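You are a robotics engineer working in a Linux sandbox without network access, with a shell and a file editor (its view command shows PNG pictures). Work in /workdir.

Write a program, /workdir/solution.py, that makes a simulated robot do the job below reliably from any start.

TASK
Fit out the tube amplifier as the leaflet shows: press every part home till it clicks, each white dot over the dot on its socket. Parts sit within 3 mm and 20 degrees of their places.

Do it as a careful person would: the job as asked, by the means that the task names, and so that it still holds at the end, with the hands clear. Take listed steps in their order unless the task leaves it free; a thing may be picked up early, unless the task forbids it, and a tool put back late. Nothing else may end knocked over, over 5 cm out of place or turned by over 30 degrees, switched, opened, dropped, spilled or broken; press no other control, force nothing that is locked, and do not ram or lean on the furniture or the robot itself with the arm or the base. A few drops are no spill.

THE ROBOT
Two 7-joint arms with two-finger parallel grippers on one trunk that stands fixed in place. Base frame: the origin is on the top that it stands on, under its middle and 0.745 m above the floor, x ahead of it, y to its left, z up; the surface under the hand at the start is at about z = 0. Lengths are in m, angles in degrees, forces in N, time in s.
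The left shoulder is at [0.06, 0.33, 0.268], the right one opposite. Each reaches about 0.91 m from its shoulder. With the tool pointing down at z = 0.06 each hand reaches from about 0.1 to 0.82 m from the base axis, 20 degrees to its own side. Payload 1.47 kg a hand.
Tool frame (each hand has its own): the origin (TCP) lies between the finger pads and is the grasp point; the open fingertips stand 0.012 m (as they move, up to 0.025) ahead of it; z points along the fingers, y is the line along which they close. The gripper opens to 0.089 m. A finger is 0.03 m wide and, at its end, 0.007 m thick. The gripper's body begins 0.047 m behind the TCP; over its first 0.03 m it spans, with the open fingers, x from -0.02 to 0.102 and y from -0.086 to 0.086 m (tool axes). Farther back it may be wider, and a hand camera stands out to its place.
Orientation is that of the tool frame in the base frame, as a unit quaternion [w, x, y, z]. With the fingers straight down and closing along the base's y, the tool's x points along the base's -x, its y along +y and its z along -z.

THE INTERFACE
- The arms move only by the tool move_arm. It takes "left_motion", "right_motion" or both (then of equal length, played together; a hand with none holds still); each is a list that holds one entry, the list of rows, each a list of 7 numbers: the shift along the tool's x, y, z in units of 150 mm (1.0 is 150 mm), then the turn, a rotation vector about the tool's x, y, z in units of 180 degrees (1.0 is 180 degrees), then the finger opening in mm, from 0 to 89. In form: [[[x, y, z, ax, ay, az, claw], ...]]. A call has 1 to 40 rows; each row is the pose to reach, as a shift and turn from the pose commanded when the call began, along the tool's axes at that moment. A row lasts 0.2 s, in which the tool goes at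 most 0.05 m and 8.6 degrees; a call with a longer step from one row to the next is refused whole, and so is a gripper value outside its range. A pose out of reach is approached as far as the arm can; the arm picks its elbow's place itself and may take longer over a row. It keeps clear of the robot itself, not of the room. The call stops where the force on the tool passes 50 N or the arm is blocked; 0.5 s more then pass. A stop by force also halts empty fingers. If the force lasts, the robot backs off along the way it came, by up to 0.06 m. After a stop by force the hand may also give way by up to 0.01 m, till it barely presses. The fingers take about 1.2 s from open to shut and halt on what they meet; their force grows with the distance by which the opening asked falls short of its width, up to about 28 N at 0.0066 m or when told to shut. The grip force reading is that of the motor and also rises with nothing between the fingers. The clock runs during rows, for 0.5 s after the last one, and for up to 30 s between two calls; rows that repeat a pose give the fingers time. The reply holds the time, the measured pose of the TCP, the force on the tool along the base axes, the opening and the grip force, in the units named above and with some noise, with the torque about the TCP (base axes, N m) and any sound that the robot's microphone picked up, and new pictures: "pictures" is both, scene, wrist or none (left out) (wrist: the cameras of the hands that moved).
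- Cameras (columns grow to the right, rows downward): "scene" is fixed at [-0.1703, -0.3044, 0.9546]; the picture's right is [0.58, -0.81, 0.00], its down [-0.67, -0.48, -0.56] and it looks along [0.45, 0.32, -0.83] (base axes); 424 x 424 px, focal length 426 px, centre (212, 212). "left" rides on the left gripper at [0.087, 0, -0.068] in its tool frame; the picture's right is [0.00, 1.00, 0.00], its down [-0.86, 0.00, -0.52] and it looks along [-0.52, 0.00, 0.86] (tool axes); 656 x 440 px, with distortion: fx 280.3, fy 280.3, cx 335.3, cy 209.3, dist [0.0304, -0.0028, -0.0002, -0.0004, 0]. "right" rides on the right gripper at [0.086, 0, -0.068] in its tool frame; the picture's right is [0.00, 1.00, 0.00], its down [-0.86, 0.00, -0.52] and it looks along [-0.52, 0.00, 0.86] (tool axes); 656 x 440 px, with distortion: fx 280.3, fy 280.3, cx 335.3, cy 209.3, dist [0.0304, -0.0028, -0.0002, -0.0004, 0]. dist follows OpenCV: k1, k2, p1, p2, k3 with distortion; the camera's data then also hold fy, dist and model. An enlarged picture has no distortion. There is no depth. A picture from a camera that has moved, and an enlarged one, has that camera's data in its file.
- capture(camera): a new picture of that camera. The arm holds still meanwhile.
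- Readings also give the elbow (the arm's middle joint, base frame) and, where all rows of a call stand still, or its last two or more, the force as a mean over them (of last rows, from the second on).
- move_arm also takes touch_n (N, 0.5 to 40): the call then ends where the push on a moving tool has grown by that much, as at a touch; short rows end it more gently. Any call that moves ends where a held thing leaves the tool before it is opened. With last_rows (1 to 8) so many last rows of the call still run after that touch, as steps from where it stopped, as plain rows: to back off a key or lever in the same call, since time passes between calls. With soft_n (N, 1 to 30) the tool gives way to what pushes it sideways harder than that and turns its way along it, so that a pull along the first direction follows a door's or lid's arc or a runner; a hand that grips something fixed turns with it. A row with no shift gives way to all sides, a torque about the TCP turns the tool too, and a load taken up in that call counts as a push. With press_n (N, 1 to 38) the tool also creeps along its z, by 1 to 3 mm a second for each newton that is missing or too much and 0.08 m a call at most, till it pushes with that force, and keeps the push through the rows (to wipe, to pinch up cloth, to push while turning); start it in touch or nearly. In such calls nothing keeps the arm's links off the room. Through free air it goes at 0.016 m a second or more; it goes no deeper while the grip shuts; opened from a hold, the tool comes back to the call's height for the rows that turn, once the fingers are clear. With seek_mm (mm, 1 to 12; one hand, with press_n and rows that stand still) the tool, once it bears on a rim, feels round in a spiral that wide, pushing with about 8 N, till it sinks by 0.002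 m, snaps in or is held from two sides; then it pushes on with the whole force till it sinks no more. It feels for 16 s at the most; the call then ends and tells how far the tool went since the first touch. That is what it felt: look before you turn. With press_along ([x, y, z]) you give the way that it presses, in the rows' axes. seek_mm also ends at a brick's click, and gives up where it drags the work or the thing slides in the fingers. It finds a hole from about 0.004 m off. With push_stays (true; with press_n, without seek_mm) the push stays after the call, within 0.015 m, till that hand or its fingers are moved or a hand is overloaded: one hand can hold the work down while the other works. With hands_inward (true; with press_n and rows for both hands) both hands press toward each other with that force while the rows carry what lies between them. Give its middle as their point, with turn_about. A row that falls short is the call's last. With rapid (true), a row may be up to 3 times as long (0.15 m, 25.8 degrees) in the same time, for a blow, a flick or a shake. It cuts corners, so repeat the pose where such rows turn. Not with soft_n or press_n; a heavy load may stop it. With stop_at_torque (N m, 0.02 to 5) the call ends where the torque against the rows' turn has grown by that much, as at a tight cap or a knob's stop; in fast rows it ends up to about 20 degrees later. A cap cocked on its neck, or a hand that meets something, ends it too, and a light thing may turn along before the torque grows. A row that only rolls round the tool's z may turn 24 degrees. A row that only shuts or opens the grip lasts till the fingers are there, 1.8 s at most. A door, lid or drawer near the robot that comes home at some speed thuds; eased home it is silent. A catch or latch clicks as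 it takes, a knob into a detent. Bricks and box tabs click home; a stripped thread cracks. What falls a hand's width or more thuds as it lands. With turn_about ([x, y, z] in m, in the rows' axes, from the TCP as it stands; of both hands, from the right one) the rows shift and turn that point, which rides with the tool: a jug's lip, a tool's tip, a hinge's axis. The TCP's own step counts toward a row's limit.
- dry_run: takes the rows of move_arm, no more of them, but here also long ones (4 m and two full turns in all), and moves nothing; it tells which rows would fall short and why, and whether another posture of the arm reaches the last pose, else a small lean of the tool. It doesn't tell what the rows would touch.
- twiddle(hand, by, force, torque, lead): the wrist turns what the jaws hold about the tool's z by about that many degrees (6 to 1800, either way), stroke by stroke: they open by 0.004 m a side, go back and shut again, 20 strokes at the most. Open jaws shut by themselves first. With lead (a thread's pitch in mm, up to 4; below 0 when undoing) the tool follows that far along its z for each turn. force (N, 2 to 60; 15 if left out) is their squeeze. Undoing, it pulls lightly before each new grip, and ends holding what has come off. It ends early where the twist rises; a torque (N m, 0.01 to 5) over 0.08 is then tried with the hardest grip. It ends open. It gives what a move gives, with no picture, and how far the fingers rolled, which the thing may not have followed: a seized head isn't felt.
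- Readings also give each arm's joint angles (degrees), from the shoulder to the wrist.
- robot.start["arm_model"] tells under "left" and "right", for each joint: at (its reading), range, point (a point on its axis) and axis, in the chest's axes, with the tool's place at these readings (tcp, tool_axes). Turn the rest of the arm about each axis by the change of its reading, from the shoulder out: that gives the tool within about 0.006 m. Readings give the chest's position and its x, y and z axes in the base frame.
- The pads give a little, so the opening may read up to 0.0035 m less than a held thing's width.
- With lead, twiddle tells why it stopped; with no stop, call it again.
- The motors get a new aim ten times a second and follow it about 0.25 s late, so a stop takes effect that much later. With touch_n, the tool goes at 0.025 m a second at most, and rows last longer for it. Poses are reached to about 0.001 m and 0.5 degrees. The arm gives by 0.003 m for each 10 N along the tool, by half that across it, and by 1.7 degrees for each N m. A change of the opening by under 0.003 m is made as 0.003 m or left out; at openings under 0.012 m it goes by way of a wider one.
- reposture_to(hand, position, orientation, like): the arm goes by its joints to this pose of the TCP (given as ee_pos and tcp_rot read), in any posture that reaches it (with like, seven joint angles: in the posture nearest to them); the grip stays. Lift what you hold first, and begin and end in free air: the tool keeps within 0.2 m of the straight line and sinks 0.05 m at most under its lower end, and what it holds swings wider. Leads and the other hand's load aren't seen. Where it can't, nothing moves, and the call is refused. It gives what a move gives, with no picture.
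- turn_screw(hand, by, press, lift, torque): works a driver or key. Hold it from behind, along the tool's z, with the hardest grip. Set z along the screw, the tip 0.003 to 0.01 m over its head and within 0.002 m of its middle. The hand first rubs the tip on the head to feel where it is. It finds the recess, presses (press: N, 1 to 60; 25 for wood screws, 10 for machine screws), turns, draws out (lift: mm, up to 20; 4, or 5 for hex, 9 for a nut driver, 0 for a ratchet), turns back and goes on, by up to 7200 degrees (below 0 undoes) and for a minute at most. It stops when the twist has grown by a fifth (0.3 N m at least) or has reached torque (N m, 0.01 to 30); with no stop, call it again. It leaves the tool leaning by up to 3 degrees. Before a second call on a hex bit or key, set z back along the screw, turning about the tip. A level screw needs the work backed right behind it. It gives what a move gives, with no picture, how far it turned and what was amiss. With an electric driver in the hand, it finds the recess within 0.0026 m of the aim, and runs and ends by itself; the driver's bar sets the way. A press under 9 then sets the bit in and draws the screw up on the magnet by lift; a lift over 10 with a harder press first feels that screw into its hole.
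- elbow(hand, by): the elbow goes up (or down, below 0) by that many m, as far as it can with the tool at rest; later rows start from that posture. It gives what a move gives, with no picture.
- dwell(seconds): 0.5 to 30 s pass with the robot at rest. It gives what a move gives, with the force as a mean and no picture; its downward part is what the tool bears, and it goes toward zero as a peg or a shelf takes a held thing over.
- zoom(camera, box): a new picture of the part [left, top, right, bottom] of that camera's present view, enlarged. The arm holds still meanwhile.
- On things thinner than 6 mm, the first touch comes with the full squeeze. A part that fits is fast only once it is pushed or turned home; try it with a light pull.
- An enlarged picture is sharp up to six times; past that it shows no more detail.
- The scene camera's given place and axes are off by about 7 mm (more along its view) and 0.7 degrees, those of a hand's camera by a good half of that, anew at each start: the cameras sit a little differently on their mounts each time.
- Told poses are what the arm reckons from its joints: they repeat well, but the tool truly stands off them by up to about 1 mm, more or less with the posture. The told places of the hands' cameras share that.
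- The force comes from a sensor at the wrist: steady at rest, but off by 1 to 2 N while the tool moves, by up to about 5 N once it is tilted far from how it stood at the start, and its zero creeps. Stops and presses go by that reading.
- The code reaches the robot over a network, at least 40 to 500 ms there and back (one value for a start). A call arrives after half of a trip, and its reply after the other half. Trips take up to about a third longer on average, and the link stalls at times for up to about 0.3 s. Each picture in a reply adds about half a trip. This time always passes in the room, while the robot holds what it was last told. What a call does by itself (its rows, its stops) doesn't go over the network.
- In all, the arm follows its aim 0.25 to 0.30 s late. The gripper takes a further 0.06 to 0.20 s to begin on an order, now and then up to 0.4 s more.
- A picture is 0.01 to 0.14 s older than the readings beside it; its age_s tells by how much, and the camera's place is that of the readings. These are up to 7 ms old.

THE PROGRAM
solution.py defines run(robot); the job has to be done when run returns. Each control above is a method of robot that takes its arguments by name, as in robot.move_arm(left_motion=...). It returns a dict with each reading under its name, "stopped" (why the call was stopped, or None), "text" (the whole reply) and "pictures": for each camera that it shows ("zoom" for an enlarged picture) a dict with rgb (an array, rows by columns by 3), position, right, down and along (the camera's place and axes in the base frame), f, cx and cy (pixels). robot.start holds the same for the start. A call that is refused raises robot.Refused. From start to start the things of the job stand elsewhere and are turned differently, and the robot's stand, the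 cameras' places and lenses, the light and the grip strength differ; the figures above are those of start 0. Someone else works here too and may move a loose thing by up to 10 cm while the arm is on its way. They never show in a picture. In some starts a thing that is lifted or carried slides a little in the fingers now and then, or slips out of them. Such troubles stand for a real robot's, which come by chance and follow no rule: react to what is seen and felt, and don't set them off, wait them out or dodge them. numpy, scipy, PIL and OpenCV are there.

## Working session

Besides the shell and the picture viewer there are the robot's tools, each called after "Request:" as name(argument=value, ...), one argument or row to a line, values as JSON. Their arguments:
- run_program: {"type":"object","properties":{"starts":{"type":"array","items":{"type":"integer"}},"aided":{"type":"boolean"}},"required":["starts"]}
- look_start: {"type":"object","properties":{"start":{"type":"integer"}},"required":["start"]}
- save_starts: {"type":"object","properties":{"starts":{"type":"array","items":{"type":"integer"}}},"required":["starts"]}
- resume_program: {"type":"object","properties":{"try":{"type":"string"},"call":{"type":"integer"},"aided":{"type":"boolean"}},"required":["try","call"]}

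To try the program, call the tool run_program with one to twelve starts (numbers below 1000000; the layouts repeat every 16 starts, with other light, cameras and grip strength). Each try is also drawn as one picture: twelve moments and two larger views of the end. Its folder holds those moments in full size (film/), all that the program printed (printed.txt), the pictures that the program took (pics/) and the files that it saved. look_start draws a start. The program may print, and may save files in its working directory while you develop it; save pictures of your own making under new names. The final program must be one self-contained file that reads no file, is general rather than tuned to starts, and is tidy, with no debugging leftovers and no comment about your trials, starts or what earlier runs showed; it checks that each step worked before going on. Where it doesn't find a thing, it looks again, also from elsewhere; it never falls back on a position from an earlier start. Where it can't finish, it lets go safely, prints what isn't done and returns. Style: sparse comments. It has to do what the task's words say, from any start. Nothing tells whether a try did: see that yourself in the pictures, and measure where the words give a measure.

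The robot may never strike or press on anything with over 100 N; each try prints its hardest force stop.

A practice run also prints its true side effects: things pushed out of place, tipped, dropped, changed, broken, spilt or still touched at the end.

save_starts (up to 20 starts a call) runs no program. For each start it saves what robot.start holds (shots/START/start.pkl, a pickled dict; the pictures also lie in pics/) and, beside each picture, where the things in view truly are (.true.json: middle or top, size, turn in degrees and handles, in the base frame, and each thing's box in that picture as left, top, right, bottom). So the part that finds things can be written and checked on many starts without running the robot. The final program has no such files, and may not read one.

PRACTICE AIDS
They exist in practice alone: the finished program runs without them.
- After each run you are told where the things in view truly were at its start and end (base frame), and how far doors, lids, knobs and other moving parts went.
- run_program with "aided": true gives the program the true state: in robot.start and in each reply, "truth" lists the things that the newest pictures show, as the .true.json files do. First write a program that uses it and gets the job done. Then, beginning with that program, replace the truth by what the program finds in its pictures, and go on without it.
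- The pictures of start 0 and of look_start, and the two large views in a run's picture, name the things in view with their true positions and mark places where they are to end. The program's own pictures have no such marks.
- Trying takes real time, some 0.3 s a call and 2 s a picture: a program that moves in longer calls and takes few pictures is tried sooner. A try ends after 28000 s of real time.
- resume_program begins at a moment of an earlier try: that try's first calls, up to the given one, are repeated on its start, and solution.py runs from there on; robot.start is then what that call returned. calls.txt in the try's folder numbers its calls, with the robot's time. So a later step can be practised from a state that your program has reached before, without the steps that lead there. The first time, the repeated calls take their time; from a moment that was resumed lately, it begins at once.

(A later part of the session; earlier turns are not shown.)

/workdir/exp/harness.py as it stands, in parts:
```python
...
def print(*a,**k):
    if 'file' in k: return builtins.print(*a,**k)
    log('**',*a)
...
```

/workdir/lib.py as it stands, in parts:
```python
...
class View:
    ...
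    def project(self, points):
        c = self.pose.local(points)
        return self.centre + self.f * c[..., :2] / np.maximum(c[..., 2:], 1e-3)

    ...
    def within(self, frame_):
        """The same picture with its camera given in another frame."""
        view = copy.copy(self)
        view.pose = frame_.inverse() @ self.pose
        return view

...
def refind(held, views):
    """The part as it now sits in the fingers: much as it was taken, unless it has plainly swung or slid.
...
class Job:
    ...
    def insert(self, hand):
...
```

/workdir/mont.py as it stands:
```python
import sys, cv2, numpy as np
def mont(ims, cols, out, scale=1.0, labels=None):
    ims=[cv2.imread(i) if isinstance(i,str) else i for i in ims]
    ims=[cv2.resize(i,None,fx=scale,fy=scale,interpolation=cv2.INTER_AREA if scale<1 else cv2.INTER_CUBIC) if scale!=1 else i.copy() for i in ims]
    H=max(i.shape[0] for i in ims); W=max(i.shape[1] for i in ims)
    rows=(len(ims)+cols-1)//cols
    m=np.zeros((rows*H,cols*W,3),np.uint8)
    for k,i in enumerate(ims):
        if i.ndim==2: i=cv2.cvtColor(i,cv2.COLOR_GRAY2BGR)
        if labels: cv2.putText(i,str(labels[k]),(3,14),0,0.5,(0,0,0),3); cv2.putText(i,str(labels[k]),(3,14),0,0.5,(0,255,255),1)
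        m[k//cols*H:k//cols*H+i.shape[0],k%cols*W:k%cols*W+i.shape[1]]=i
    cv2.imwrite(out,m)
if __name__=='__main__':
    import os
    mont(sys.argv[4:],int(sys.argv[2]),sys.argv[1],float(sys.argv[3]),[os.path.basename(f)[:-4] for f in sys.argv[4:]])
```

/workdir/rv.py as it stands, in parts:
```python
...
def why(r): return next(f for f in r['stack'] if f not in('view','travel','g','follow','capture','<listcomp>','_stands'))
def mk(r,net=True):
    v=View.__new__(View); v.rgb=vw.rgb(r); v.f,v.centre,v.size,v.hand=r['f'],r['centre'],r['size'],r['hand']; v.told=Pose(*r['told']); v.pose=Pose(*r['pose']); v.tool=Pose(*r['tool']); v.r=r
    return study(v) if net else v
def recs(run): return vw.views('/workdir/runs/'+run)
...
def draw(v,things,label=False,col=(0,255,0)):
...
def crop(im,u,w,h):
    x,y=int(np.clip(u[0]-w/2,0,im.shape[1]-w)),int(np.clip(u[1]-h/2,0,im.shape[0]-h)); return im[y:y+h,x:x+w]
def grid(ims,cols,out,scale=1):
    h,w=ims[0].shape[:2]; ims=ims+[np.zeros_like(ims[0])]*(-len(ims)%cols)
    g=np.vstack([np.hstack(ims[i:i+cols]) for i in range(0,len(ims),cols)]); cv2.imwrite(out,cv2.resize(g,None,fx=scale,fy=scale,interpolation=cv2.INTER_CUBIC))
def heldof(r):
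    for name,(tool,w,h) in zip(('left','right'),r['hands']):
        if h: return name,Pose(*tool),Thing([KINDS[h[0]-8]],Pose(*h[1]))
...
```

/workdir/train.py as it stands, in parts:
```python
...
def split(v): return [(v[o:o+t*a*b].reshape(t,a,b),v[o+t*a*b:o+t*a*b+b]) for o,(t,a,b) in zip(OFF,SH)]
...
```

Request:
run_program(
  starts=[144,145,146,147,148,149,151,153,155,156,157,158],
  aided=true,
)

```text
start 144: the program ran to its end; ended at 1665 s after 1179 calls; force stops 0; side effects: none; picture: runs/037_start144/film.png
truly, at the start (base frame, m): tube amplifier chassis middle [0.297, 0.159, 0.059], turned 177.0 degrees; black power tube middle [0.42, 0.554, 0.06], turned -82.0 degrees; black power tube middle [0.37, 0.578, 0.024], turned 15.0 degrees; black power tube middle [0.42, 0.422, 0.06], turned -60.0 degrees; black power tube middle [0.263, 0.341, 0.026], turned -132.0 degrees; brown rectifier tube middle [0.266, 0.47, 0.029], turned 137.0 degrees; blue capacitor middle [0.276, 0.557, 0.026], turned 54.0 degrees; blue capacitor middle [0.36, 0.291, 0.016], turned -73.0 degrees; small radio tube middle [0.347, -0.285, 0.02], turned -171.0 degrees; tube shield middle [0.331, -0.05, 0.024], turned -7.0 degrees; small radio tube middle [0.367, -0.119, 0.021], turned 121.0 degrees; tube shield middle [0.464, -0.132, 0.024], turned 8.0 degrees; small radio tube middle [0.285, -0.13, 0.021], turned 150.0 degrees; tube shield middle [0.572, -0.269, 0.014], turned 2.0 degrees; amplifier knob middle [0.22, -0.156, 0.019], turned -129.0 degrees; amplifier knob middle [0.271, -0.028, 0.019], turned -24.0 degrees
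truly, at the end (base frame, m): tube amplifier chassis middle [0.297, 0.159, 0.059], turned 177.0 degrees; black power tube middle [0.404, 0.145, 0.094], turned 175.0 degrees; black power tube middle [0.241, 0.155, 0.094], turned 177.0 degrees; black power tube middle [0.353, 0.148, 0.094], turned 177.0 degrees; black power tube middle [0.189, 0.158, 0.094], turned 173.0 degrees; brown rectifier tube middle [0.297, 0.152, 0.099], turned 175.0 degrees; blue capacitor middle [0.19, 0.211, 0.082], turned 173.0 degrees; blue capacitor middle [0.41, 0.197, 0.082], turned 171.0 degrees; tube shield middle [0.3, 0.199, 0.077], turned -172.0 degrees; tube shield middle [0.245, 0.203, 0.077], turned 159.0 degrees; tube shield middle [0.354, 0.196, 0.077], turned -171.0 degrees; amplifier knob middle [0.302, 0.241, 0.057], turned 139.0 degrees; amplifier knob middle [0.357, 0.238, 0.057], turned 35.0 degrees; amplifier knob middle [0.247, 0.245, 0.057], turned 96.0 degrees; pilot lamp jewel middle [0.192, 0.251, 0.057], turned 165.0 degrees; first tube amplifier parts board middle [0.335, 0.455, 0.011], turned -90.0 degrees
cpu 89 t 1665 MB 273 clicked xxxxxxxxxxxxxxxxx

start 145: the program ran to its end; ended at 1915 s after 1309 calls; force stops 0; side effects: none; picture: runs/037_start145/film.png
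truly, at the start (base frame, m): tube amplifier chassis middle [0.282, 0.137, 0.059], turned -91.0 degrees; black power tube middle [0.577, 0.525, 0.016], turned -179.0 degrees; black power tube middle [0.42, 0.488, 0.06], turned -115.0 degrees; black power tube middle [0.417, 0.38, 0.037], turned 90.0 degrees; black power tube middle [0.501, 0.392, 0.017], turned -23.0 degrees; brown rectifier tube middle [0.295, 0.356, 0.029], turned 11.0 degrees; blue capacitor middle [0.335, 0.535, 0.048], turned -68.0 degrees; blue capacitor middle [0.289, 0.521, 0.026], turned 20.0 degrees; small radio tube middle [0.306, -0.19, 0.021], turned -176.0 degrees; tube shield middle [0.569, -0.201, 0.014], turned 179.0 degrees; small radio tube middle [0.459, -0.003, 0.011], turned -1.0 degrees; tube shield middle [0.347, -0.109, 0.024], turned -55.0 degrees; small radio tube middle [0.39, -0.118, 0.021], turned 180.0 degrees; tube shield middle [0.344, -0.26, 0.024], turned -56.0 degrees; amplifier knob middle [0.227, -0.135, 0.019], turned -179.0 degrees; amplifier knob middle [0.276, -0.126, 0.019], turned 169.0 degrees
truly, at the end (base frame, m): tube amplifier chassis middle [0.282, 0.137, 0.059], turned -91.0 degrees; black power tube middle [0.288, 0.029, 0.094], turned -89.0 degrees; black power tube middle [0.291, 0.245, 0.094], turned -89.0 degrees; black power tube middle [0.289, 0.081, 0.094], turned -98.0 degrees; black power tube middle [0.29, 0.193, 0.094], turned -91.0 degrees; brown rectifier tube middle [0.29, 0.137, 0.099], turned -93.0 degrees; blue capacitor middle [0.236, 0.027, 0.082], turned -97.0 degrees; blue capacitor middle [0.239, 0.247, 0.082], turned -93.0 degrees; tube shield middle [0.242, 0.137, 0.077], turned 101.0 degrees; tube shield middle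 [0.241, 0.082, 0.077], turned 64.0 degrees; tube shield middle [0.242, 0.192, 0.077], turned -144.0 degrees; amplifier knob middle [0.199, 0.083, 0.057], turned 179.0 degrees; amplifier knob middle [0.2, 0.193, 0.057], turned -72.0 degrees; amplifier knob middle [0.2, 0.138, 0.057], turned 30.0 degrees; pilot lamp jewel middle [0.195, 0.028, 0.057], turned -54.0 degrees; first tube amplifier parts board middle [0.335, 0.455, 0.011], turned -90.0 degrees
cpu 77 t 1915 MB 256 clicked xxxxxxxxxxxxxxxxx

start 146: the program ran to its end; ended at 2462 s after 1744 calls; force stops 0; side effects: none; picture: runs/037_start146/film.png
truly, at the start (base frame, m): tube amplifier chassis middle [0.315, -0.05, 0.059], turned -90.0 degrees; black power tube middle [0.416, 0.376, 0.06], turned -80.0 degrees; black power tube middle [0.414, 0.257, 0.036], turned 95.0 degrees; black power tube middle [0.322, 0.148, 0.026], turned 90.0 degrees; black power tube middle [0.28, 0.224, 0.026], turned -167.0 degrees; brown rectifier tube middle [0.524, 0.284, 0.019], turned -18.0 degrees; blue capacitor middle [0.549, 0.186, 0.017], turned 141.0 degrees; blue capacitor middle [0.267, 0.344, 0.027], turned 118.0 degrees; small radio tube middle [0.456, -0.297, 0.02], turned -151.0 degrees; tube shield middle [0.289, -0.229, 0.024], turned 108.0 degrees; small radio tube middle [0.422, -0.23, 0.02], turned -127.0 degrees; tube shield middle [0.293, -0.304, 0.024], turned 98.0 degrees; small radio tube middle [0.466, -0.247, 0.02], turned 33.0 degrees; tube shield middle [0.336, -0.356, 0.024], turned 104.0 degrees; amplifier knob middle [0.198, -0.245, 0.019], turned -147.0 degrees; amplifier knob middle [0.229, -0.317, 0.019], turned -21.0 degrees
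truly, at the end (base frame, m): tube amplifier chassis middle [0.315, -0.05, 0.059], turned -90.0 degrees; black power tube middle [0.323, -0.158, 0.094], turned -87.0 degrees; black power tube middle [0.323, 0.058, 0.094], turned -91.0 degrees; black power tube middle [0.323, -0.106, 0.094], turned -87.0 degrees; black power tube middle [0.323, 0.006, 0.094], turned -89.0 degrees; brown rectifier tube middle [0.323, -0.05, 0.099], turned -86.0 degrees; blue capacitor middle [0.271, 0.06, 0.082], turned -93.0 degrees; blue capacitor middle [0.271, -0.16, 0.082], turned -88.0 degrees; tube shield middle [0.275, -0.05, 0.077], turned 16.0 degrees; tube shield middle [0.275, -0.105, 0.077], turned 39.0 degrees; tube shield middle [0.275, 0.005, 0.077], turned -26.0 degrees; amplifier knob middle [0.233, -0.05, 0.057], turned 105.0 degrees; amplifier knob middle [0.233, 0.005, 0.057], turned -43.0 degrees; amplifier knob middle [0.233, -0.105, 0.057], turned -16.0 degrees; pilot lamp jewel middle [0.23, -0.16, 0.057], turned 155.0 degrees; second tube amplifier parts board middle [0.335, -0.355, 0.011], turned -90.0 degrees
cpu 156 t 2462 MB 270 clicked xxxxxxxxxxxxxxxxx

start 147: the program ran to its end; ended at 1748 s after 1090 calls; force stops 0; side effects: none; picture: runs/037_start147/film.png
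truly, at the start (base frame, m): tube amplifier chassis middle [0.309, 0.107, 0.059], turned 8.0 degrees; black power tube middle [0.457, 0.534, 0.025], turned 142.0 degrees; black power tube middle [0.469, 0.44, 0.025], turned 144.0 degrees; black power tube middle [0.42, 0.372, 0.06], turned -60.0 degrees; black power tube middle [0.416, 0.304, 0.037], turned -86.0 degrees; brown rectifier tube middle [0.287, 0.419, 0.029], turned -29.0 degrees; blue capacitor middle [0.377, 0.433, 0.027], turned 174.0 degrees; blue capacitor middle [0.293, 0.289, 0.027], turned 56.0 degrees; small radio tube middle [0.319, -0.316, 0.021], turned 69.0 degrees; tube shield middle [0.396, -0.062, 0.019], turned -149.0 degrees; small radio tube middle [0.484, -0.145, 0.017], turned 39.0 degrees; tube shield middle [0.299, -0.213, 0.024], turned -67.0 degrees; small radio tube middle [0.317, -0.272, 0.021], turned 128.0 degrees; tube shield middle [0.364, -0.25, 0.024], turned 172.0 degrees; amplifier knob middle [0.176, -0.189, 0.009], turned -145.0 degrees; amplifier knob middle [0.216, -0.072, 0.012], turned 0.0 degrees
truly, at the end (base frame, m): tube amplifier chassis middle [0.309, 0.107, 0.059], turned 8.0 degrees; black power tube middle [0.201, 0.1, 0.094], turned 5.0 degrees; black power tube middle [0.364, 0.123, 0.094], turned 8.0 degrees; black power tube middle [0.415, 0.131, 0.094], turned 8.0 degrees; black power tube middle [0.253, 0.107, 0.094], turned 5.0 degrees; brown rectifier tube middle [0.308, 0.115, 0.099], turned 12.0 degrees; blue capacitor middle [0.207, 0.048, 0.082], turned 10.0 degrees; blue capacitor middle [0.425, 0.08, 0.082], turned 6.0 degrees; tube shield middle [0.315, 0.068, 0.077], turned 41.0 degrees; tube shield middle [0.37, 0.076, 0.077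], turned 154.0 degrees; tube shield middle [0.261, 0.06, 0.077], turned 80.0 degrees; amplifier knob middle [0.267, 0.018, 0.057], turned 133.0 degrees; amplifier knob middle [0.436, -0.037, 0.009], turned -51.0 degrees; amplifier knob middle [0.168, -0.353, 0.009], turned -16.0 degrees; pilot lamp jewel middle [0.141, 0.42, 0.009], turned 140.0 degrees; second tube amplifier parts board middle [0.337, -0.222, 0.011], turned -88.0 degrees
cpu 70 t 1747 MB 253 clicked xxxxxxxxxxxxx..x.

start 148: the program ran to its end; ended at 2249 s after 1421 calls; force stops 0; side effects: none; picture: runs/037_start148/film.png
truly, at the start (base frame, m): tube amplifier chassis middle [0.21, 0.125, 0.059], turned -174.0 degrees; black power tube middle [0.411, 0.505, 0.026], turned -177.0 degrees; black power tube middle [0.365, 0.433, 0.06], turned -117.0 degrees; black power tube middle [0.502, 0.42, 0.016], turned -168.0 degrees; black power tube middle [0.36, 0.301, 0.06], turned -98.0 degrees; brown rectifier tube middle [0.231, 0.431, 0.029], turned -159.0 degrees; blue capacitor middle [0.224, 0.332, 0.027], turned 164.0 degrees; small radio tube middle [0.419, -0.138, 0.02], turned -180.0 degrees; tube shield middle [0.244, -0.179, 0.024], turned -162.0 degrees; small radio tube middle [0.292, 0.01, 0.01], turned 95.0 degrees; tube shield middle [0.321, -0.302, 0.024], turned -38.0 degrees; small radio tube middle [0.31, -0.204, 0.02], turned 167.0 degrees; tube shield middle [0.249, -0.333, 0.024], turned 22.0 degrees; amplifier knob middle [0.128, -0.11, 0.012], turned 109.0 degrees; amplifier knob middle [0.175, -0.205, 0.019], turned 177.0 degrees; amplifier knob middle [0.101, -0.215, 0.009], turned -97.0 degrees
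truly, at the end (base frame, m): tube amplifier chassis middle [0.21, 0.125, 0.059], turned -174.0 degrees; black power tube middle [0.267, 0.123, 0.094], turned -171.0 degrees; black power tube middle [0.318, 0.129, 0.094], turned -173.0 degrees; black power tube middle [0.155, 0.111, 0.094], turned -174.0 degrees; black power tube middle [0.103, 0.105, 0.094], turned -175.0 degrees; brown rectifier tube middle [0.211, 0.117, 0.099], turned -174.0 degrees; blue capacitor middle [0.315, 0.181, 0.082], turned -176.0 degrees; blue capacitor middle [0.096, 0.157, 0.082], turned -175.0 degrees; tube shield middle [0.206, 0.165, 0.077], turned 137.0 degrees; tube shield middle [0.151, 0.159, 0.077], turned -125.0 degrees; tube shield middle [0.26, 0.171, 0.077], turned 152.0 degrees; amplifier knob middle [0.201, 0.207, 0.057], turned -96.0 degrees; amplifier knob middle [0.256, 0.212, 0.057], turned -42.0 degrees; amplifier knob middle [0.147, 0.201, 0.057], turned 78.0 degrees; pilot lamp jewel middle [0.092, 0.198, 0.057], turned -167.0 degrees; first tube amplifier parts board middle [0.279, 0.403, 0.011], turned -92.0 degrees
cpu 109 t 2249 MB 258 clicked xxxxxxxxxxxxxxxxx

start 149: the program ran to its end; ended at 1867 s after 1274 calls; force stops 0; side effects: none; picture: runs/037_start149/film.png
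truly, at the start (base frame, m): tube amplifier chassis middle [0.295, 0.149, 0.059], turned -92.0 degrees; black power tube middle [0.505, 0.511, 0.017], turned -99.0 degrees; black power tube middle [0.572, 0.417, 0.016], turned -10.0 degrees; black power tube middle [0.31, 0.326, 0.026], turned 86.0 degrees; black power tube middle [0.33, 0.453, 0.036], turned 83.0 degrees; brown rectifier tube middle [0.254, 0.401, 0.029], turned 167.0 degrees; blue capacitor middle [0.239, 0.554, 0.027], turned 173.0 degrees; blue capacitor middle [0.462, 0.248, 0.016], turned 114.0 degrees; small radio tube middle [0.54, -0.162, 0.011], turned -172.0 degrees; tube shield middle [0.358, -0.034, 0.024], turned 61.0 degrees; small radio tube middle [0.292, -0.13, 0.021], turned 122.0 degrees; tube shield middle [0.477, -0.112, 0.023], turned 69.0 degrees; small radio tube middle [0.456, -0.063, 0.02], turned -8.0 degrees; tube shield middle [0.377, -0.109, 0.024], turned 14.0 degrees; amplifier knob middle [0.248, -0.03, 0.019], turned -109.0 degrees; amplifier knob middle [0.152, -0.081, 0.009], turned 97.0 degrees
truly, at the end (base frame, m): tube amplifier chassis middle [0.295, 0.149, 0.059], turned -92.0 degrees; black power tube middle [0.301, 0.093, 0.094], turned -91.0 degrees; black power tube middle [0.305, 0.205, 0.094], turned -95.0 degrees; black power tube middle [0.306, 0.257, 0.094], turned -95.0 degrees; black power tube middle [0.3, 0.041, 0.094], turned -94.0 degrees; brown rectifier tube middle [0.303, 0.149, 0.099], turned -89.0 degrees; blue capacitor middle [0.254, 0.26, 0.082], turned -93.0 degrees; blue capacitor middle [0.248, 0.04, 0.082], turned -93.0 degrees; tube shield middle [0.257, 0.205, 0.077], turned 56.0 degrees; tube shield middle [0.255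, 0.15, 0.077], turned 52.0 degrees; tube shield middle [0.253, 0.095, 0.077], turned 78.0 degrees; amplifier knob middle [0.215, 0.206, 0.057], turned -33.0 degrees; amplifier knob middle [0.211, 0.096, 0.057], turned -140.0 degrees; amplifier knob middle [0.213, 0.151, 0.057], turned 122.0 degrees; pilot lamp jewel middle [0.207, 0.041, 0.057], turned 171.0 degrees; first tube amplifier parts board middle [0.324, 0.453, 0.011], turned -92.0 degrees
cpu 84 t 1867 MB 248 clicked xxxxxxxxxxxxxxxxx

start 151: the program ran to its end; ended at 2106 s after 1419 calls; force stops 0; side effects: none; picture: runs/037_start151/film.png
truly, at the start (base frame, m): tube amplifier chassis middle [0.238, 0.006, 0.059], turned -90.0 degrees; black power tube middle [0.528, 0.298, 0.016], turned -1.0 degrees; black power tube middle [0.245, 0.348, 0.026], turned -5.0 degrees; black power tube middle [0.33, 0.238, 0.026], turned -6.0 degrees; brown rectifier tube middle [0.362, 0.519, 0.019], turned -124.0 degrees; blue capacitor middle [0.439, 0.393, 0.024], turned 1.0 degrees; blue capacitor middle [0.269, 0.178, 0.027], turned 92.0 degrees; small radio tube middle [0.294, -0.162, 0.017], turned 122.0 degrees; tube shield middle [0.474, -0.306, 0.014], turned -11.0 degrees; small radio tube middle [0.349, -0.158, 0.016], turned 49.0 degrees; tube shield middle [0.439, -0.414, 0.021], turned -1.0 degrees; small radio tube middle [0.251, -0.282, 0.02], turned -169.0 degrees; tube shield middle [0.281, -0.341, 0.024], turned -177.0 degrees; amplifier knob middle [0.22, -0.226, 0.019], turned 139.0 degrees; amplifier knob middle [0.174, -0.233, 0.019], turned -72.0 degrees; amplifier knob middle [0.213, -0.35, 0.019], turned 78.0 degrees
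truly, at the end (base frame, m): tube amplifier chassis middle [0.238, 0.006, 0.059], turned -90.0 degrees; black power tube middle [0.247, -0.102, 0.094], turned -90.0 degrees; black power tube middle [0.245, 0.062, 0.094], turned -92.0 degrees; black power tube middle [0.246, -0.05, 0.094], turned -91.0 degrees; black power tube middle [0.245, 0.114, 0.094], turned -89.0 degrees; brown rectifier tube middle [0.246, 0.006, 0.099], turned -89.0 degrees; blue capacitor middle [0.195, -0.105, 0.082], turned -87.0 degrees; blue capacitor middle [0.193, 0.115, 0.082], turned -92.0 degrees; tube shield middle [0.197, 0.06, 0.077], turned -59.0 degrees; tube shield middle [0.198, 0.005, 0.077], turned 123.0 degrees; tube shield middle [0.198, -0.05, 0.077], turned -162.0 degrees; amplifier knob middle [0.155, 0.06, 0.057], turned 58.0 degrees; amplifier knob middle [0.156, -0.05, 0.057], turned 154.0 degrees; pilot lamp jewel middle [0.154, -0.105, 0.057], turned 65.0 degrees; first tube amplifier parts board middle [0.285, 0.305, 0.011], turned -90.0 degrees; second tube amplifier parts board middle [0.285, -0.305, 0.011], turned -90.0 degrees
cpu 114 t 2106 MB 251 clicked xxxxxxxxxxxxxxxxx

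start 153: the program ran to its end; ended at 1932 s after 1253 calls; force stops 0; side effects: none; picture: runs/037_start153/film.png
truly, at the start (base frame, m): tube amplifier chassis middle [0.315, 0.15, 0.059], turned -90.0 degrees; black power tube middle [0.399, 0.699, 0.016], turned 62.0 degrees; black power tube middle [0.561, 0.637, 0.016], turned -150.0 degrees; black power tube middle [0.58, 0.547, 0.016], turned 35.0 degrees; black power tube middle [0.448, 0.28, 0.015], turned -133.0 degrees; brown rectifier tube middle [0.274, 0.489, 0.029], turned -60.0 degrees; blue capacitor middle [0.277, 0.577, 0.027], turned 63.0 degrees; blue capacitor middle [0.38, 0.372, 0.027], turned 20.0 degrees; small radio tube middle [0.457, -0.063, 0.021], turned 174.0 degrees; tube shield middle [0.467, -0.161, 0.024], turned -19.0 degrees; small radio tube middle [0.512, -0.294, 0.011], turned 149.0 degrees; tube shield middle [0.371, -0.143, 0.024], turned -145.0 degrees; small radio tube middle [0.389, -0.274, 0.02], turned -154.0 degrees; tube shield middle [0.366, -0.215, 0.024], turned -122.0 degrees; amplifier knob middle [0.192, -0.013, 0.012], turned 9.0 degrees; amplifier knob middle [0.277, -0.123, 0.019], turned 120.0 degrees
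truly, at the end (base frame, m): tube amplifier chassis middle [0.315, 0.15, 0.059], turned -90.0 degrees; black power tube middle [0.323, 0.042, 0.094], turned -91.0 degrees; black power tube middle [0.323, 0.258, 0.094], turned -89.0 degrees; black power tube middle [0.323, 0.094, 0.094], turned -88.0 degrees; black power tube middle [0.323, 0.206, 0.094], turned -90.0 degrees; brown rectifier tube middle [0.323, 0.15, 0.099], turned -86.0 degrees; blue capacitor middle [0.271, 0.04, 0.082], turned -92.0 degrees; blue capacitor middle [0.271, 0.26, 0.082], turned -88.0 degrees; tube shield middle [0.275, 0.095, 0.077], turned 84.0 degrees; tube shield middle [0.275, 0.205, 0.077], turned 121.0 degrees; tube shield middle [0.275, 0.15, 0.077], turned -105.0 degrees; amplifier knob middle [0.233, 0.205, 0.057], turned -128.0 degrees; amplifier knob middle [0.233, 0.15, 0.057], turned 39.0 degrees; amplifier knob middle [0.233, 0.095, 0.057], turned -108.0 degrees; pilot lamp jewel middle [0.23, 0.04, 0.057], turned -173.0 degrees; first tube amplifier parts board middle [0.335, 0.455, 0.011], turned -90.0 degrees
cpu 82 t 1932 MB 254 clicked xxxxxxxxxxxxxxxxx

start 155: the program ran to its end; ended at 1746 s after 1278 calls; force stops 0; side effects: none; picture: runs/037_start155/film.png
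truly, at the start (base frame, m): tube amplifier chassis middle [0.236, 0.108, 0.059], turned 2.0 degrees; black power tube middle [0.244, 0.365, 0.025], turned 2.0 degrees; black power tube middle [0.228, 0.455, 0.026], turned 152.0 degrees; black power tube middle [0.37, 0.372, 0.06], turned -60.0 degrees; black power tube middle [0.414, 0.237, 0.015], turned -45.0 degrees; brown rectifier tube middle [0.488, 0.489, 0.019], turned 136.0 degrees; blue capacitor middle [0.328, 0.5, 0.027], turned -2.0 degrees; blue capacitor middle [0.324, 0.404, 0.026], turned -179.0 degrees; small radio tube middle [0.407, -0.25, 0.02], turned -11.0 degrees; tube shield middle [0.297, -0.221, 0.024], turned -1.0 degrees; small radio tube middle [0.327, -0.28, 0.02], turned 149.0 degrees; tube shield middle [0.334, -0.066, 0.024], turned -6.0 degrees; small radio tube middle [0.451, -0.163, 0.01], turned 4.0 degrees; tube shield middle [0.226, -0.176, 0.024], turned -167.0 degrees; amplifier knob middle [0.172, -0.176, 0.019], turned 37.0 degrees; amplifier knob middle [0.164, -0.088, 0.019], turned -102.0 degrees
truly, at the end (base frame, m): tube amplifier chassis middle [0.236, 0.108, 0.059], turned 2.0 degrees; black power tube middle [0.18, 0.114, 0.094], turned -6.0 degrees; black power tube middle [0.344, 0.12, 0.094], turned 0.0 degrees; black power tube middle [0.128, 0.112, 0.094], turned 1.0 degrees; black power tube middle [0.292, 0.118, 0.094], turned 2.0 degrees; brown rectifier tube middle [0.236, 0.116, 0.099], turned -1.0 degrees; blue capacitor middle [0.128, 0.06, 0.082], turned 8.0 degrees; blue capacitor middle [0.348, 0.068, 0.082], turned 2.0 degrees; tube shield middle [0.238, 0.068, 0.077], turned 178.0 degrees; tube shield middle [0.293, 0.07, 0.077], turned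 -153.0 degrees; tube shield middle [0.183, 0.066, 0.077], turned 178.0 degrees; amplifier knob middle [0.294, 0.028, 0.057], turned 160.0 degrees; amplifier knob middle [0.184, 0.024, 0.057], turned 179.0 degrees; amplifier knob middle [0.239, 0.026, 0.057], turned -64.0 degrees; pilot lamp jewel middle [0.349, 0.027, 0.057], turned -28.0 degrees; first tube amplifier parts board middle [0.285, 0.405, 0.011], turned -90.0 degrees
cpu 78 t 1746 MB 266 clicked xxxxxxxxxxxxxxxxx

start 156: the program ran to its end; ended at 1801 s after 1263 calls; force stops 0; side effects: none; picture: runs/037_start156/film.png
truly, at the start (base frame, m): tube amplifier chassis middle [0.265, 0.1, 0.059], turned -90.0 degrees; black power tube middle [0.482, 0.474, 0.016], turned 132.0 degrees; black power tube middle [0.515, 0.412, 0.016], turned 177.0 degrees; black power tube middle [0.243, 0.273, 0.026], turned 10.0 degrees; black power tube middle [0.428, 0.237, 0.016], turned -22.0 degrees; brown rectifier tube middle [0.187, 0.39, 0.029], turned -86.0 degrees; blue capacitor middle [0.23, 0.452, 0.026], turned -169.0 degrees; blue capacitor middle [0.352, 0.358, 0.038], turned -98.0 degrees; small radio tube middle [0.397, -0.325, 0.02], turned 142.0 degrees; tube shield middle [0.242, -0.13, 0.024], turned 154.0 degrees; small radio tube middle [0.249, -0.074, 0.02], turned -134.0 degrees; tube shield middle [0.333, -0.071, 0.024], turned 20.0 degrees; small radio tube middle [0.237, -0.202, 0.021], turned -96.0 degrees; tube shield middle [0.314, -0.118, 0.024], turned 73.0 degrees; amplifier knob middle [0.12, -0.137, 0.009], turned -5.0 degrees; amplifier knob middle [0.193, -0.078, 0.019], turned 75.0 degrees
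truly, at the end (base frame, m): tube amplifier chassis middle [0.265, 0.1, 0.059], turned -90.0 degrees; black power tube middle [0.273, -0.008, 0.094], turned -88.0 degrees; black power tube middle [0.273, 0.208, 0.094], turned -94.0 degrees; black power tube middle [0.273, 0.156, 0.094], turned -84.0 degrees; black power tube middle [0.273, 0.044, 0.094], turned -88.0 degrees; brown rectifier tube middle [0.273, 0.1, 0.099], turned -93.0 degrees; blue capacitor middle [0.221, 0.21, 0.082], turned -93.0 degrees; blue capacitor middle [0.221, -0.01, 0.082], turned -92.0 degrees; tube shield middle [0.225, 0.155, 0.077], turned -91.0 degrees; tube shield middle [0.225, 0.045, 0.077], turned -2.0 degrees; tube shield middle [0.225, 0.1, 0.077], turned 150.0 degrees; amplifier knob middle [0.183, 0.045, 0.057], turned 159.0 degrees; amplifier knob middle [0.183, 0.1, 0.057], turned -127.0 degrees; amplifier knob middle [0.183, 0.155, 0.057], turned 110.0 degrees; pilot lamp jewel middle [0.18, -0.01, 0.057], turned -156.0 degrees; first tube amplifier parts board middle [0.285, 0.405, 0.011], turned -90.0 degrees
cpu 102 t 1801 MB 274 clicked xxxxxxxxxxxxxxxxx

start 157: the program ran to its end; ended at 1765 s after 1309 calls; force stops 0; side effects: none; picture: runs/037_start157/film.png
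truly, at the start (base frame, m): tube amplifier chassis middle [0.331, 0.12, 0.059], turned 175.0 degrees; black power tube middle [0.42, 0.504, 0.06], turned -82.0 degrees; black power tube middle [0.578, 0.433, 0.016], turned 146.0 degrees; black power tube middle [0.388, 0.257, 0.022], turned 16.0 degrees; black power tube middle [0.42, 0.306, 0.06], turned -96.0 degrees; brown rectifier tube middle [0.338, 0.375, 0.04], turned 115.0 degrees; blue capacitor middle [0.286, 0.288, 0.026], turned 40.0 degrees; small radio tube middle [0.378, -0.158, 0.02], turned -145.0 degrees; tube shield middle [0.333, -0.329, 0.024], turned 87.0 degrees; small radio tube middle [0.367, -0.067, 0.017], turned 58.0 degrees; tube shield middle [0.452, -0.287, 0.024], turned -177.0 degrees; small radio tube middle [0.38, -0.311, 0.02], turned 175.0 degrees; tube shield middle [0.319, -0.19, 0.024], turned -140.0 degrees; amplifier knob middle [0.211, -0.109, 0.019], turned 37.0 degrees; amplifier knob middle [0.216, -0.169, 0.019], turned -22.0 degrees; amplifier knob middle [0.273, -0.272, 0.019], turned 157.0 degrees
truly, at the end (base frame, m): tube amplifier chassis middle [0.331, 0.12, 0.059], turned 175.0 degrees; black power tube middle [0.438, 0.102, 0.094], turned 174.0 degrees; black power tube middle [0.275, 0.117, 0.094], turned 172.0 degrees; black power tube middle [0.223, 0.122, 0.094], turned 174.0 degrees; black power tube middle [0.387, 0.107, 0.094], turned 177.0 degrees; brown rectifier tube middle [0.331, 0.112, 0.099], turned 173.0 degrees; blue capacitor middle [0.226, 0.174, 0.082], turned 176.0 degrees; blue capacitor middle [0.445, 0.154, 0.082], turned 172.0 degrees; tube shield middle [0.28, 0.165, 0.077], turned 20.0 degrees; tube shield middle [0.335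, 0.16, 0.077], turned 154.0 degrees; tube shield middle [0.39, 0.155, 0.077], turned 120.0 degrees; amplifier knob middle [0.339, 0.202, 0.057], turned -172.0 degrees; amplifier knob middle [0.394, 0.197, 0.057], turned -71.0 degrees; amplifier knob middle [0.284, 0.207, 0.057], turned -50.0 degrees; pilot lamp jewel middle [0.23, 0.215, 0.057], turned 18.0 degrees; first tube amplifier parts board middle [0.335, 0.405, 0.011], turned -90.0 degrees
cpu 96 t 1765 MB 256 clicked xxxxxxxxxxxxxxxxx

start 158: the program ran to its end; ended at 2630 s after 1479 calls; force stops 0; side effects: none; picture: runs/037_start158/film.png
truly, at the start (base frame, m): tube amplifier chassis middle [0.321, 0.044, 0.059], turned 2.0 degrees; black power tube middle [0.578, 0.445, 0.016], turned -1.0 degrees; black power tube middle [0.382, 0.389, 0.026], turned 30.0 degrees; black power tube middle [0.548, 0.285, 0.016], turned 164.0 degrees; black power tube middle [0.268, 0.466, 0.025], turned -167.0 degrees; brown rectifier tube middle [0.287, 0.264, 0.029], turned 10.0 degrees; blue capacitor middle [0.331, 0.483, 0.026], turned -84.0 degrees; blue capacitor middle [0.343, 0.167, 0.016], turned 92.0 degrees; small radio tube middle [0.335, -0.083, 0.011], turned 79.0 degrees; tube shield middle [0.313, -0.166, 0.024], turned -2.0 degrees; small radio tube middle [0.373, -0.285, 0.021], turned -5.0 degrees; tube shield middle [0.426, -0.128, 0.024], turned -110.0 degrees; small radio tube middle [0.366, -0.219, 0.021], turned 174.0 degrees; tube shield middle [0.473, -0.283, 0.024], turned -45.0 degrees; amplifier knob middle [0.221, -0.185, 0.019], turned -161.0 degrees; amplifier knob middle [0.156, -0.2, 0.009], turned -85.0 degrees
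truly, at the end (base frame, m): tube amplifier chassis middle [0.321, 0.044, 0.059], turned 2.0 degrees; black power tube middle [0.377, 0.055, 0.094], turned -1.0 degrees; black power tube middle [0.265, 0.05, 0.094], turned 4.0 degrees; black power tube middle [0.429, 0.057, 0.094], turned -2.0 degrees; black power tube middle [0.213, 0.048, 0.094], turned -3.0 degrees; brown rectifier tube middle [0.321, 0.052, 0.099], turned -3.0 degrees; blue capacitor middle [0.433, 0.005, 0.082], turned 1.0 degrees; blue capacitor middle [0.213, -0.004, 0.082], turned 4.0 degrees; tube shield middle [0.323, 0.004, 0.077], turned 100.0 degrees; tube shield middle [0.268, 0.002, 0.077], turned -155.0 degrees; tube shield middle [0.378, 0.007, 0.077], turned -163.0 degrees; amplifier knob middle [0.325, -0.038, 0.057], turned 27.0 degrees; amplifier knob middle [0.27, -0.04, 0.057], turned -160.0 degrees; pilot lamp jewel middle [0.435, -0.036, 0.057], turned 154.0 degrees; first tube amplifier parts board middle [0.335, 0.355, 0.011], turned -90.0 degrees
cpu 94 t 2630 MB 255 clicked xxxxxxxxxxxxxxxxx
```

```bash
cd /workdir; for s in runs/037*; do echo "== $s"; grep -h '\*\*\|pop\|thud\|STOPPED\|REFUSED\|Traceback' $s/log.txt | cut -c1-130 | sed 's/\*\* Setback: //' | head -16; done
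```

```text
== runs/037_start144
[365 516s] the capacitor has moved
[443 626s] the capacitor is not where it was
[629 891s] no loose small tube is in sight
== runs/037_start145
[529 781s] the small tube does not show clearly in the fingers
[604 875s] the fingers met something beside the small tube
[644 945s]    STOPPED stopped in row 6 (right hand): the held thing left the tool; the commanded pose is now the measured one
[645 946s] the small tube slipped out of the fingers
[680 991s]    REFUSED reposture_to it found no way there; nothing moved [0.20686123206006152, 0.25554282679542345, 0.2171988893739
[684 996s]    REFUSED reposture_to it found no way there; nothing moved [0.19450302284573215, 0.4250572592892543, 0.21719888937398
[772 1143s] the small tube sits askew in the fingers
== runs/037_start146
[53 78s]    STOPPED stopped in row 6 (left hand): the held thing left the tool; the commanded pose is now the measured one
[54 78s] the rectifier tube slipped out of the fingers
[142 198s] the fingers met something beside the rectifier tube
[229 352s] the rectifier tube does not show clearly in the fingers
[244 373s] the rectifier tube does not show clearly in the fingers
[259 396s] the rectifier tube does not show clearly in the fingers
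[274 417s] the rectifier tube does not show clearly in the fingers
[289 439s] the rectifier tube does not show clearly in the fingers
[304 458s] the rectifier tube does not show clearly in the fingers
[305 460s]    REFUSED reposture_to it found no way there; nothing moved [0.35997838433761425, -0.2599999999999979, 0.2614657467824
[318 489s] the rectifier tube is not where it was
[318 489s] no loose rectifier tube is in sight
[758 1103s]     heard: thud
[758 1103s]    STOPPED stopped in row 7 (left hand): the held thing left the tool; the commanded pose is now the measured one
[759 1104s] the capacitor slipped out of the fingers
[1106 1610s]     heard: pop
== runs/037_start147
[1043 1660s] the knob has moved
[1084 1738s]     heard: thud
[1084 1738s]    STOPPED stopped (left hand): the held thing left the tool; the commanded pose is now the measured one
    try: r=f(self,*a,**k)
== runs/037_start148
[261 412s]    REFUSED reposture_to it found no way there; nothing moved [0.15382486443863808, 0.1087161115176317, 0.26528479685307
[313 489s] the right hand touched the power tube too soon
[321 501s] the right hand touched the power tube too soon
[326 508s] the power tube sits askew in the fingers
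[535 825s]    REFUSED reposture_to it found no way there; nothing moved [0.32, 0.1580856368735266, 0.2551233605855542] [ 65.  15. 
[815 1276s]     heard: pop
[816 1278s] the shield meets something over its socket
[971 1524s]    STOPPED stopped in row 5 (left hand): the held thing left the tool; the commanded pose is now the measured one
[972 1524s] the shield slipped out of the fingers
[991 1549s]    REFUSED reposture_to it found no way there; nothing moved [0.1552879108031567, 0.5139483261846793, 0.21752767546911
[992 1550s]    REFUSED reposture_to it found no way there; nothing moved [0.1552879108031567, 0.5139483261846793, 0.24631043838100
[1148 1799s]    REFUSED reposture_to it found no way there; nothing moved [0.17406667148924068, -0.2044939431839775, 0.19200892762
== runs/037_start149
[590 885s] the small tube does not show clearly in the fingers
== runs/037_start151
[460 713s]    REFUSED reposture_to it found no way there; nothing moved [0.20587704833029621, 0.17773078808080256, 0.1981394881838
[461 717s]    REFUSED reposture_to it found no way there; nothing moved [0.20587704833029621, 0.17773078808080256, 0.2481394881838
[462 718s]    REFUSED reposture_to it found no way there; nothing moved [0.20587704833029621, 0.17773078808080256, 0.3081394881838
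[463 721s]    REFUSED reposture_to it found no way there; nothing moved [0.20587704833029621, 0.17773078808080256, 0.1981394881838
[464 723s]    REFUSED reposture_to it found no way there; nothing moved [0.20587704833029621, 0.17773078808080256, 0.2481394881838
[466 726s]    REFUSED reposture_to it found no way there; nothing moved [0.20587704833029621, 0.17773078808080256, 0.3081394881838
[467 728s]    REFUSED reposture_to it found no way there; nothing moved [0.20587704833029621, 0.17773078808080256, 0.1981394881838
[468 729s]    REFUSED reposture_to it found no way there; nothing moved [0.20587704833029621, 0.17773078808080256, 0.2481394881838
[469 730s]    REFUSED reposture_to it found no way there; nothing moved [0.20587704833029621, 0.17773078808080256, 0.3081394881838
[470 732s]    REFUSED reposture_to it found no way there; nothing moved [0.20587704833029621, 0.17773078808080256, 0.1981394881838
[471 733s]    REFUSED reposture_to it found no way there; nothing moved [0.20587704833029621, 0.17773078808080256, 0.2481394881838
[472 734s]    REFUSED reposture_to it found no way there; nothing moved [0.20587704833029621, 0.17773078808080256, 0.3081394881838
[473 736s]    REFUSED reposture_to it found no way there; nothing moved [0.20587704833029621, 0.17773078808080256, 0.1981394881838
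[474 737s]    REFUSED reposture_to it found no way there; nothing moved [0.20587704833029621, 0.17773078808080256, 0.2481394881838
[475 738s]    REFUSED reposture_to it found no way there; nothing moved [0.20587704833029621, 0.17773078808080256, 0.3081394881838
[475 738s] the right hand has no clear way to its goal
== runs/037_start153
[1030 1580s] the fingers did not close on the knob as they should
[1040 1599s] the knob is not where it was
== runs/037_start155
[519 748s] the fingers did not close on the small tube as they should
[749 1088s] the shield sits askew in the fingers
[915 1317s]     heard: pop
[917 1319s]     heard: pop
[1112 1551s]    REFUSED reposture_to it found no way there; nothing moved [0.19623266267437217, -0.3052142344458575, 0.19200892762
[1113 1552s]    REFUSED reposture_to it found no way there; nothing moved [0.19623266267437217, -0.3052142344458575, 0.24200892762
[1114 1554s]    REFUSED reposture_to it found no way there; nothing moved [0.19623266267437217, -0.3052142344458575, 0.19200892762
[1115 1556s]    REFUSED reposture_to it found no way there; nothing moved [0.19623266267437217, -0.3052142344458575, 0.24200892762
[1117 1558s]    REFUSED reposture_to it found no way there; nothing moved [0.19623266267437217, -0.3052142344458575, 0.30200892762
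[1118 1559s]    REFUSED reposture_to it found no way there; nothing moved [0.19623266267437217, -0.3052142344458575, 0.19200892762
[1119 1560s]    REFUSED reposture_to it found no way there; nothing moved [0.19623266267437217, -0.3052142344458575, 0.24200892762
[1120 1561s]    REFUSED reposture_to it found no way there; nothing moved [0.19623266267437217, -0.3052142344458575, 0.30200892762
[1120 1561s] the left hand has no clear way to its goal
== runs/037_start156
[95 135s] the rectifier tube sits askew in the fingers
[998 1445s]     heard: pop
== runs/037_start157
[49 68s] the rectifier tube has moved
[57 80s] the rectifier tube is not where it was
[258 341s]    STOPPED stopped in row 5 (left hand): the held thing left the tool; the commanded pose is now the measured one
[259 342s] the power tube slipped out of the fingers
[337 452s] the power tube does not show clearly in the fingers
[534 722s]     heard: thud
[534 722s]    STOPPED stopped (left hand): the held thing left the tool; the commanded pose is now the measured one
[535 723s] the capacitor slipped out of the fingers
== runs/037_start158
[117 216s] the rectifier tube does not show clearly in the fingers
[132 241s] the rectifier tube does not show clearly in the fingers
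[147 268s] the rectifier tube does not show clearly in the fingers
[162 296s] the rectifier tube does not show clearly in the fingers
[177 321s] the rectifier tube does not show clearly in the fingers
[192 346s] the rectifier tube does not show clearly in the fingers
[317 582s] the power tube sits askew in the fingers
[831 1499s] the small tube does not show clearly in the fingers
[1073 1944s]     heard: pop
[1395 2488s] the pilot jewel has moved
[1405 2509s] the pilot jewel is not where it was
```

```bash
cd /workdir && sed -n '/^\[99[0-9] /,$p' runs/037_start147/log.txt | cut -c1-190 | tail -62
```

```text
[991 1580s]     grip left crown cost 0.3 lean 0 w 24.6 open 35 F [-0.9 -0.5  0.9]
[991 1580s]     before true-est [0.1 0.4 0.5] tilt 0 0 yaw -145.0 -23
[992 1581s]     width 24.1 force [-1.1 -0.5  1. ]
[993 1583s] insert left
[1004 1605s]     seat left (-0.055, -0.082) try 1 tool x -71 chassis 9 lean 0.1
[1004 1605s]     hover true-est [ 0.6 -0.1  1.4] tilt 0 0 yaw 133.0 -102
[1009 1611s]     bear 58.9:-0 57.2:0 57.3:6/2
[1014 1617s]     caught True
[1025 1628s]     heard: snap
[1025 1628s]     bear 56.6:4/3 54.0:0/4 50.6:0 49.0:-0 48.1:3 48.1:5 48.0:10 48.0:12 47.9:16 47.9:19 46.8:19
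[1026 1629s]     pushed knob None clicks 1 F [0.2 1.2 1.7] off base [-0.4  0.2] tool [-0.3  0.3] z -1.7
[1026 1629s]     home true-est [-0.3  0.4  0. ] tilt 0 0 yaw 133.0 9
[1028 1632s] fetch knob
[1038 1651s]     recheck [(np.float64(0.64), 156, np.float64(2.9)), (np.float64(0.99), 343, np.float64(1.9)), (np.float64(0.0), 9, np.float64(0.0))]
[1038 1651s] take right [ 188. -266.   14.] 
[1043 1660s] ** Setback: the knob has moved
[1044 1663s] fetch knob
[1051 1677s]     recheck [(np.float64(0.91), 324, np.float64(3.0)), (np.float64(0.97), 280, np.float64(1.6)), (np.float64(0.79), 41, np.float64(2.6))]
[1051 1677s] take left [215. -73.  12.] 
[1057 1690s]     grip left shift cost 4.4 lean 22 w 24.6 open 41 F [-1.2 -0.8  0.4]
[1057 1690s]     before true-est [ 0.6  1.3 -0.3] tilt 87 90 yaw 0.0 82
[1058 1692s]     width 24.1 force [-1.6 -0.8  0.5]
[1059 1694s] set_down left
[1066 1709s] fetch knob
[1074 1721s] take left [ 325. -139.   19.] 
[1080 1731s]     grip left crown cost 0.0 lean 0 w 24.6 open 41 F [-1.7 -0.4  0.5]
[1080 1731s]     before true-est [-0.2  0.8  0.5] tilt 0 0 yaw 167.0 -126
[1081 1733s]     width 24.8 force [-1.5 -0.3  0.7]
[1082 1735s] insert left
[1084 1738s]     heard: thud
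[1084 1738s]    STOPPED stopped (left hand): the held thing left the tool; the commanded pose is now the measured one
[1085 1739s]     travel left [328. -14. 215.] goal [321.  26. 208.] [-0.  0. -1.] q [ 49.  -6.   3. 126.   1.  60. 154.]
[1090 1747s]     seat left (0, -0.082) try 1 tool x -71 chassis 8 lean 0.0
[1090 1747s] NDS): J.fit_all(kind)
                                 ~~~~~~~~~^^^^^^
  File "solution.py", line 1897, in fit_all
    if not self.persist(lambda: self.step(kind), lambda: work_left() < left):
           ~~~~~~~~~~~~^^^^^^^^^^^^^^^^^^^^^^^^^^^^^^^^^^^^^^^^^^^^^^^^^^^^^
  File "solution.py", line 1882, in persist
    step()
    ~~~~^^
  File "solution.py", line 1897, in <lambda>
    if not self.persist(lambda: self.step(kind), lambda: work_left() < left):
                                ~~~~~~~~~^^^^^^
  File "solution.py", line 1867, in step
    self.insert(hand)
    ~~~~~~~~~~~^^^^^^
  File "solution.py", line 1969, in g
    try: r=f(self,*a,**k)
           ~^^^^^^^^^^^^^
  File "solution.py", line 1708, in insert
    self.push(hand, seat, goal)
    ~~~~~~~~~^^^^^^^^^^^^^^^^^^
  File "solution.py", line 1968, in g
    if before: before(self,*a)
               ~~~~~~^^^^^^^^^
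  File "solution.py", line 1999, in _push0
    log('    seat',hand.name,seat.at,'try',seat.tries,'tool x',round(heading(goal.R[:,0])),'chassis',round(heading(J.bench.chassis.pose.R[:,0])),'lean',round(angle(goal.axis,-Z),1)); versus(
                                                                                                                                                                                              
AttributeError: 'NoneType' object has no attribute 'pose'
```

```bash
cd /workdir && grep -h -B3 -A1 "does not show clearly" runs/037_start1{46,58,45,49,57}/log.txt | cut -c1-150 | grep -v "^--" | grep "refind\|show\|held" | head -50
```

```text
[229 352s]     refind [-0.1 -0.8 -0.2 -0.   0.4 -0.2] 0.49 233
[229 352s]     held foot [-0.1  0.  81.5] tilt [ 0. -0.] 0.93
[229 352s]     held true-est [ 0.1 -0.3 -0.1] tilt 46 45 yaw 19.0 -142
[229 352s] ** Setback: the rectifier tube does not show clearly in the fingers
[244 373s]     refind [ 0.4 -0.8 -0.8  0.3  0.3 -0.8] 0.33 164
[244 373s]     held foot [-0.1  0.  81.5] tilt [ 0. -0.] 0.93
[244 373s]     held true-est [ 0.1 -0.4  0.3] tilt 46 45 yaw -22.0 145
[244 373s] ** Setback: the rectifier tube does not show clearly in the fingers
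[259 396s]     refind [ 0.  -0.5 -2.  -0.3  0.5 -2. ] 0.34 170
[259 396s]     held foot [-0.1  0.  81.5] tilt [ 0. -0.] 0.93
[259 396s]     held true-est [ 0.1 -0.4  0.6] tilt 45 45 yaw 23.0 -135
[259 396s] ** Setback: the rectifier tube does not show clearly in the fingers
[274 417s]     refind [-0.1 -0.5 -0.4 -0.4  0.3 -0.4] 0.46 236
[274 417s]     held foot [-0.1  0.  81.5] tilt [ 0. -0.] 0.93
[274 417s]     held true-est [ 0.1 -0.3  0. ] tilt 46 45 yaw -40.0 124
[274 417s] ** Setback: the rectifier tube does not show clearly in the fingers
[289 439s]     refind [-0.4 -0.1 -0.4 -0.9  0.7 -0.4] 0.41 209
[289 439s]     held foot [-0.1  0.  81.5] tilt [ 0. -0.] 0.93
[289 439s]     held true-est [ 0.3 -0.6  0.3] tilt 46 45 yaw 13.0 -151
[289 439s] ** Setback: the rectifier tube does not show clearly in the fingers
[304 458s]     refind [-0.1 -0.3 -0.9 -0.4 -0.1 -0.9] 0.44 213
[304 458s]     held foot [-0.1  0.  81.5] tilt [ 0. -0.] 0.93
[304 458s]     held true-est [0.1 0.1 0.9] tilt 45 45 yaw -28.0 141
[304 458s] ** Setback: the rectifier tube does not show clearly in the fingers
[117 216s]     refind [ 0.2 -0.5 -2.6 -1.3  0.2 -2.6] 0.33 166
[117 216s]     held foot [-0.8  0.  81.1] tilt [ 0. -0.] 0.9
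[117 216s]     held true-est [ 1.4 -1.1  1.1] tilt 47 45 yaw 56.0 -166
[117 216s] ** Setback: the rectifier tube does not show clearly in the fingers
[132 241s]     refind [-1.7 -2.2 -3.2  0.6  0.9 -3.2] 0.4 199
[132 241s]     held foot [-0.8  0.  81.1] tilt [ 0. -0.] 0.9
[132 241s]     held true-est [ 1.5 -1.1  1.2] tilt 47 45 yaw 10.0 129
[132 241s] ** Setback: the rectifier tube does not show clearly in the fingers
[147 268s]     refind [-1.4 -1.3 -3.4  0.   0.7 -3.4] 0.37 179
[147 268s]     held foot [-0.8  0.  81.1] tilt [ 0. -0.] 0.9
[147 268s]     held true-est [1.8 0.  0.8] tilt 47 45 yaw 76.0 -146
[147 268s] ** Setback: the rectifier tube does not show clearly in the fingers
[162 296s]     refind [-1.6 -2.2 -2.9  0.4  1.4 -2.8] 0.4 204
[162 296s]     held foot [-0.8  0.  81.1] tilt [ 0. -0.] 0.9
[162 296s]     held true-est [ 1.5 -0.8  1.3] tilt 46 45 yaw -6.0 110
[162 296s] ** Setback: the rectifier tube does not show clearly in the fingers
[177 321s]     refind [-1.1 -1.8 -2.6 -0.2  1.  -2.5] 0.38 188
[177 321s]     held foot [-0.8  0.  81.1] tilt [ 0. -0.] 0.9
[177 321s]     held true-est [ 2.1 -0.6  0.3] tilt 46 45 yaw 81.0 -142
[177 321s] ** Setback: the rectifier tube does not show clearly in the fingers
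[192 346s]     refind [-1.9 -2.2 -2.5  0.8  1.2 -2.4] 0.38 189
[192 346s]     held foot [-0.8  0.  81.1] tilt [ 0. -0.] 0.9
[192 346s]     held true-est [ 1.2 -1.3  1. ] tilt 46 45 yaw -7.0 110
[192 346s] ** Setback: the rectifier tube does not show clearly in the fingers
[831 1499s]     refind [-1.4 -0.9 -0.  -0.1  0.   0. ] 0.48 77
[831 1499s]     held foot [ 0.1  0.  56.6] tilt [ 0.1 -0. ] 0.99
```

```bash
cd /workdir && export OMP_NUM_THREADS=1 && cat > tmp/insp.py <<'EOF'
import sys; sys.path.insert(0,'/workdir'); sys.path.insert(0,'/workdir/tmp')
from rv import *
ims=[]
for arg in sys.argv[2:]:
    s,n=arg.split(':'); R=[r for r in recs(sys.argv[1]+'_start'+s) if int(n)-12<r['n']<=int(n) and why(r)=='inspect']
    V=[mk(r).within(heldof(r)[1]) for r in R]; e=refind(heldof(R[0])[2],V); print(arg,e.support,e.matched,e.seen)
    for v in (V[::2] if len(V)>3 else V): ims+=[crop(draw(v,[e],l),v.project(e.middle),200,230) for l in (0,1)]
grid(ims,6,'/workdir/tmp/o.png',1.2)
EOF
python3 tmp/insp.py 037 146:244 158:117 145:529 157:337
```

```text
146:244 0.31376518218623484 155 493
158:117 0.32475247524752476 164 504
145:529 0.4715447154471545 58 122
157:337 0.46710526315789475 213 455
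```

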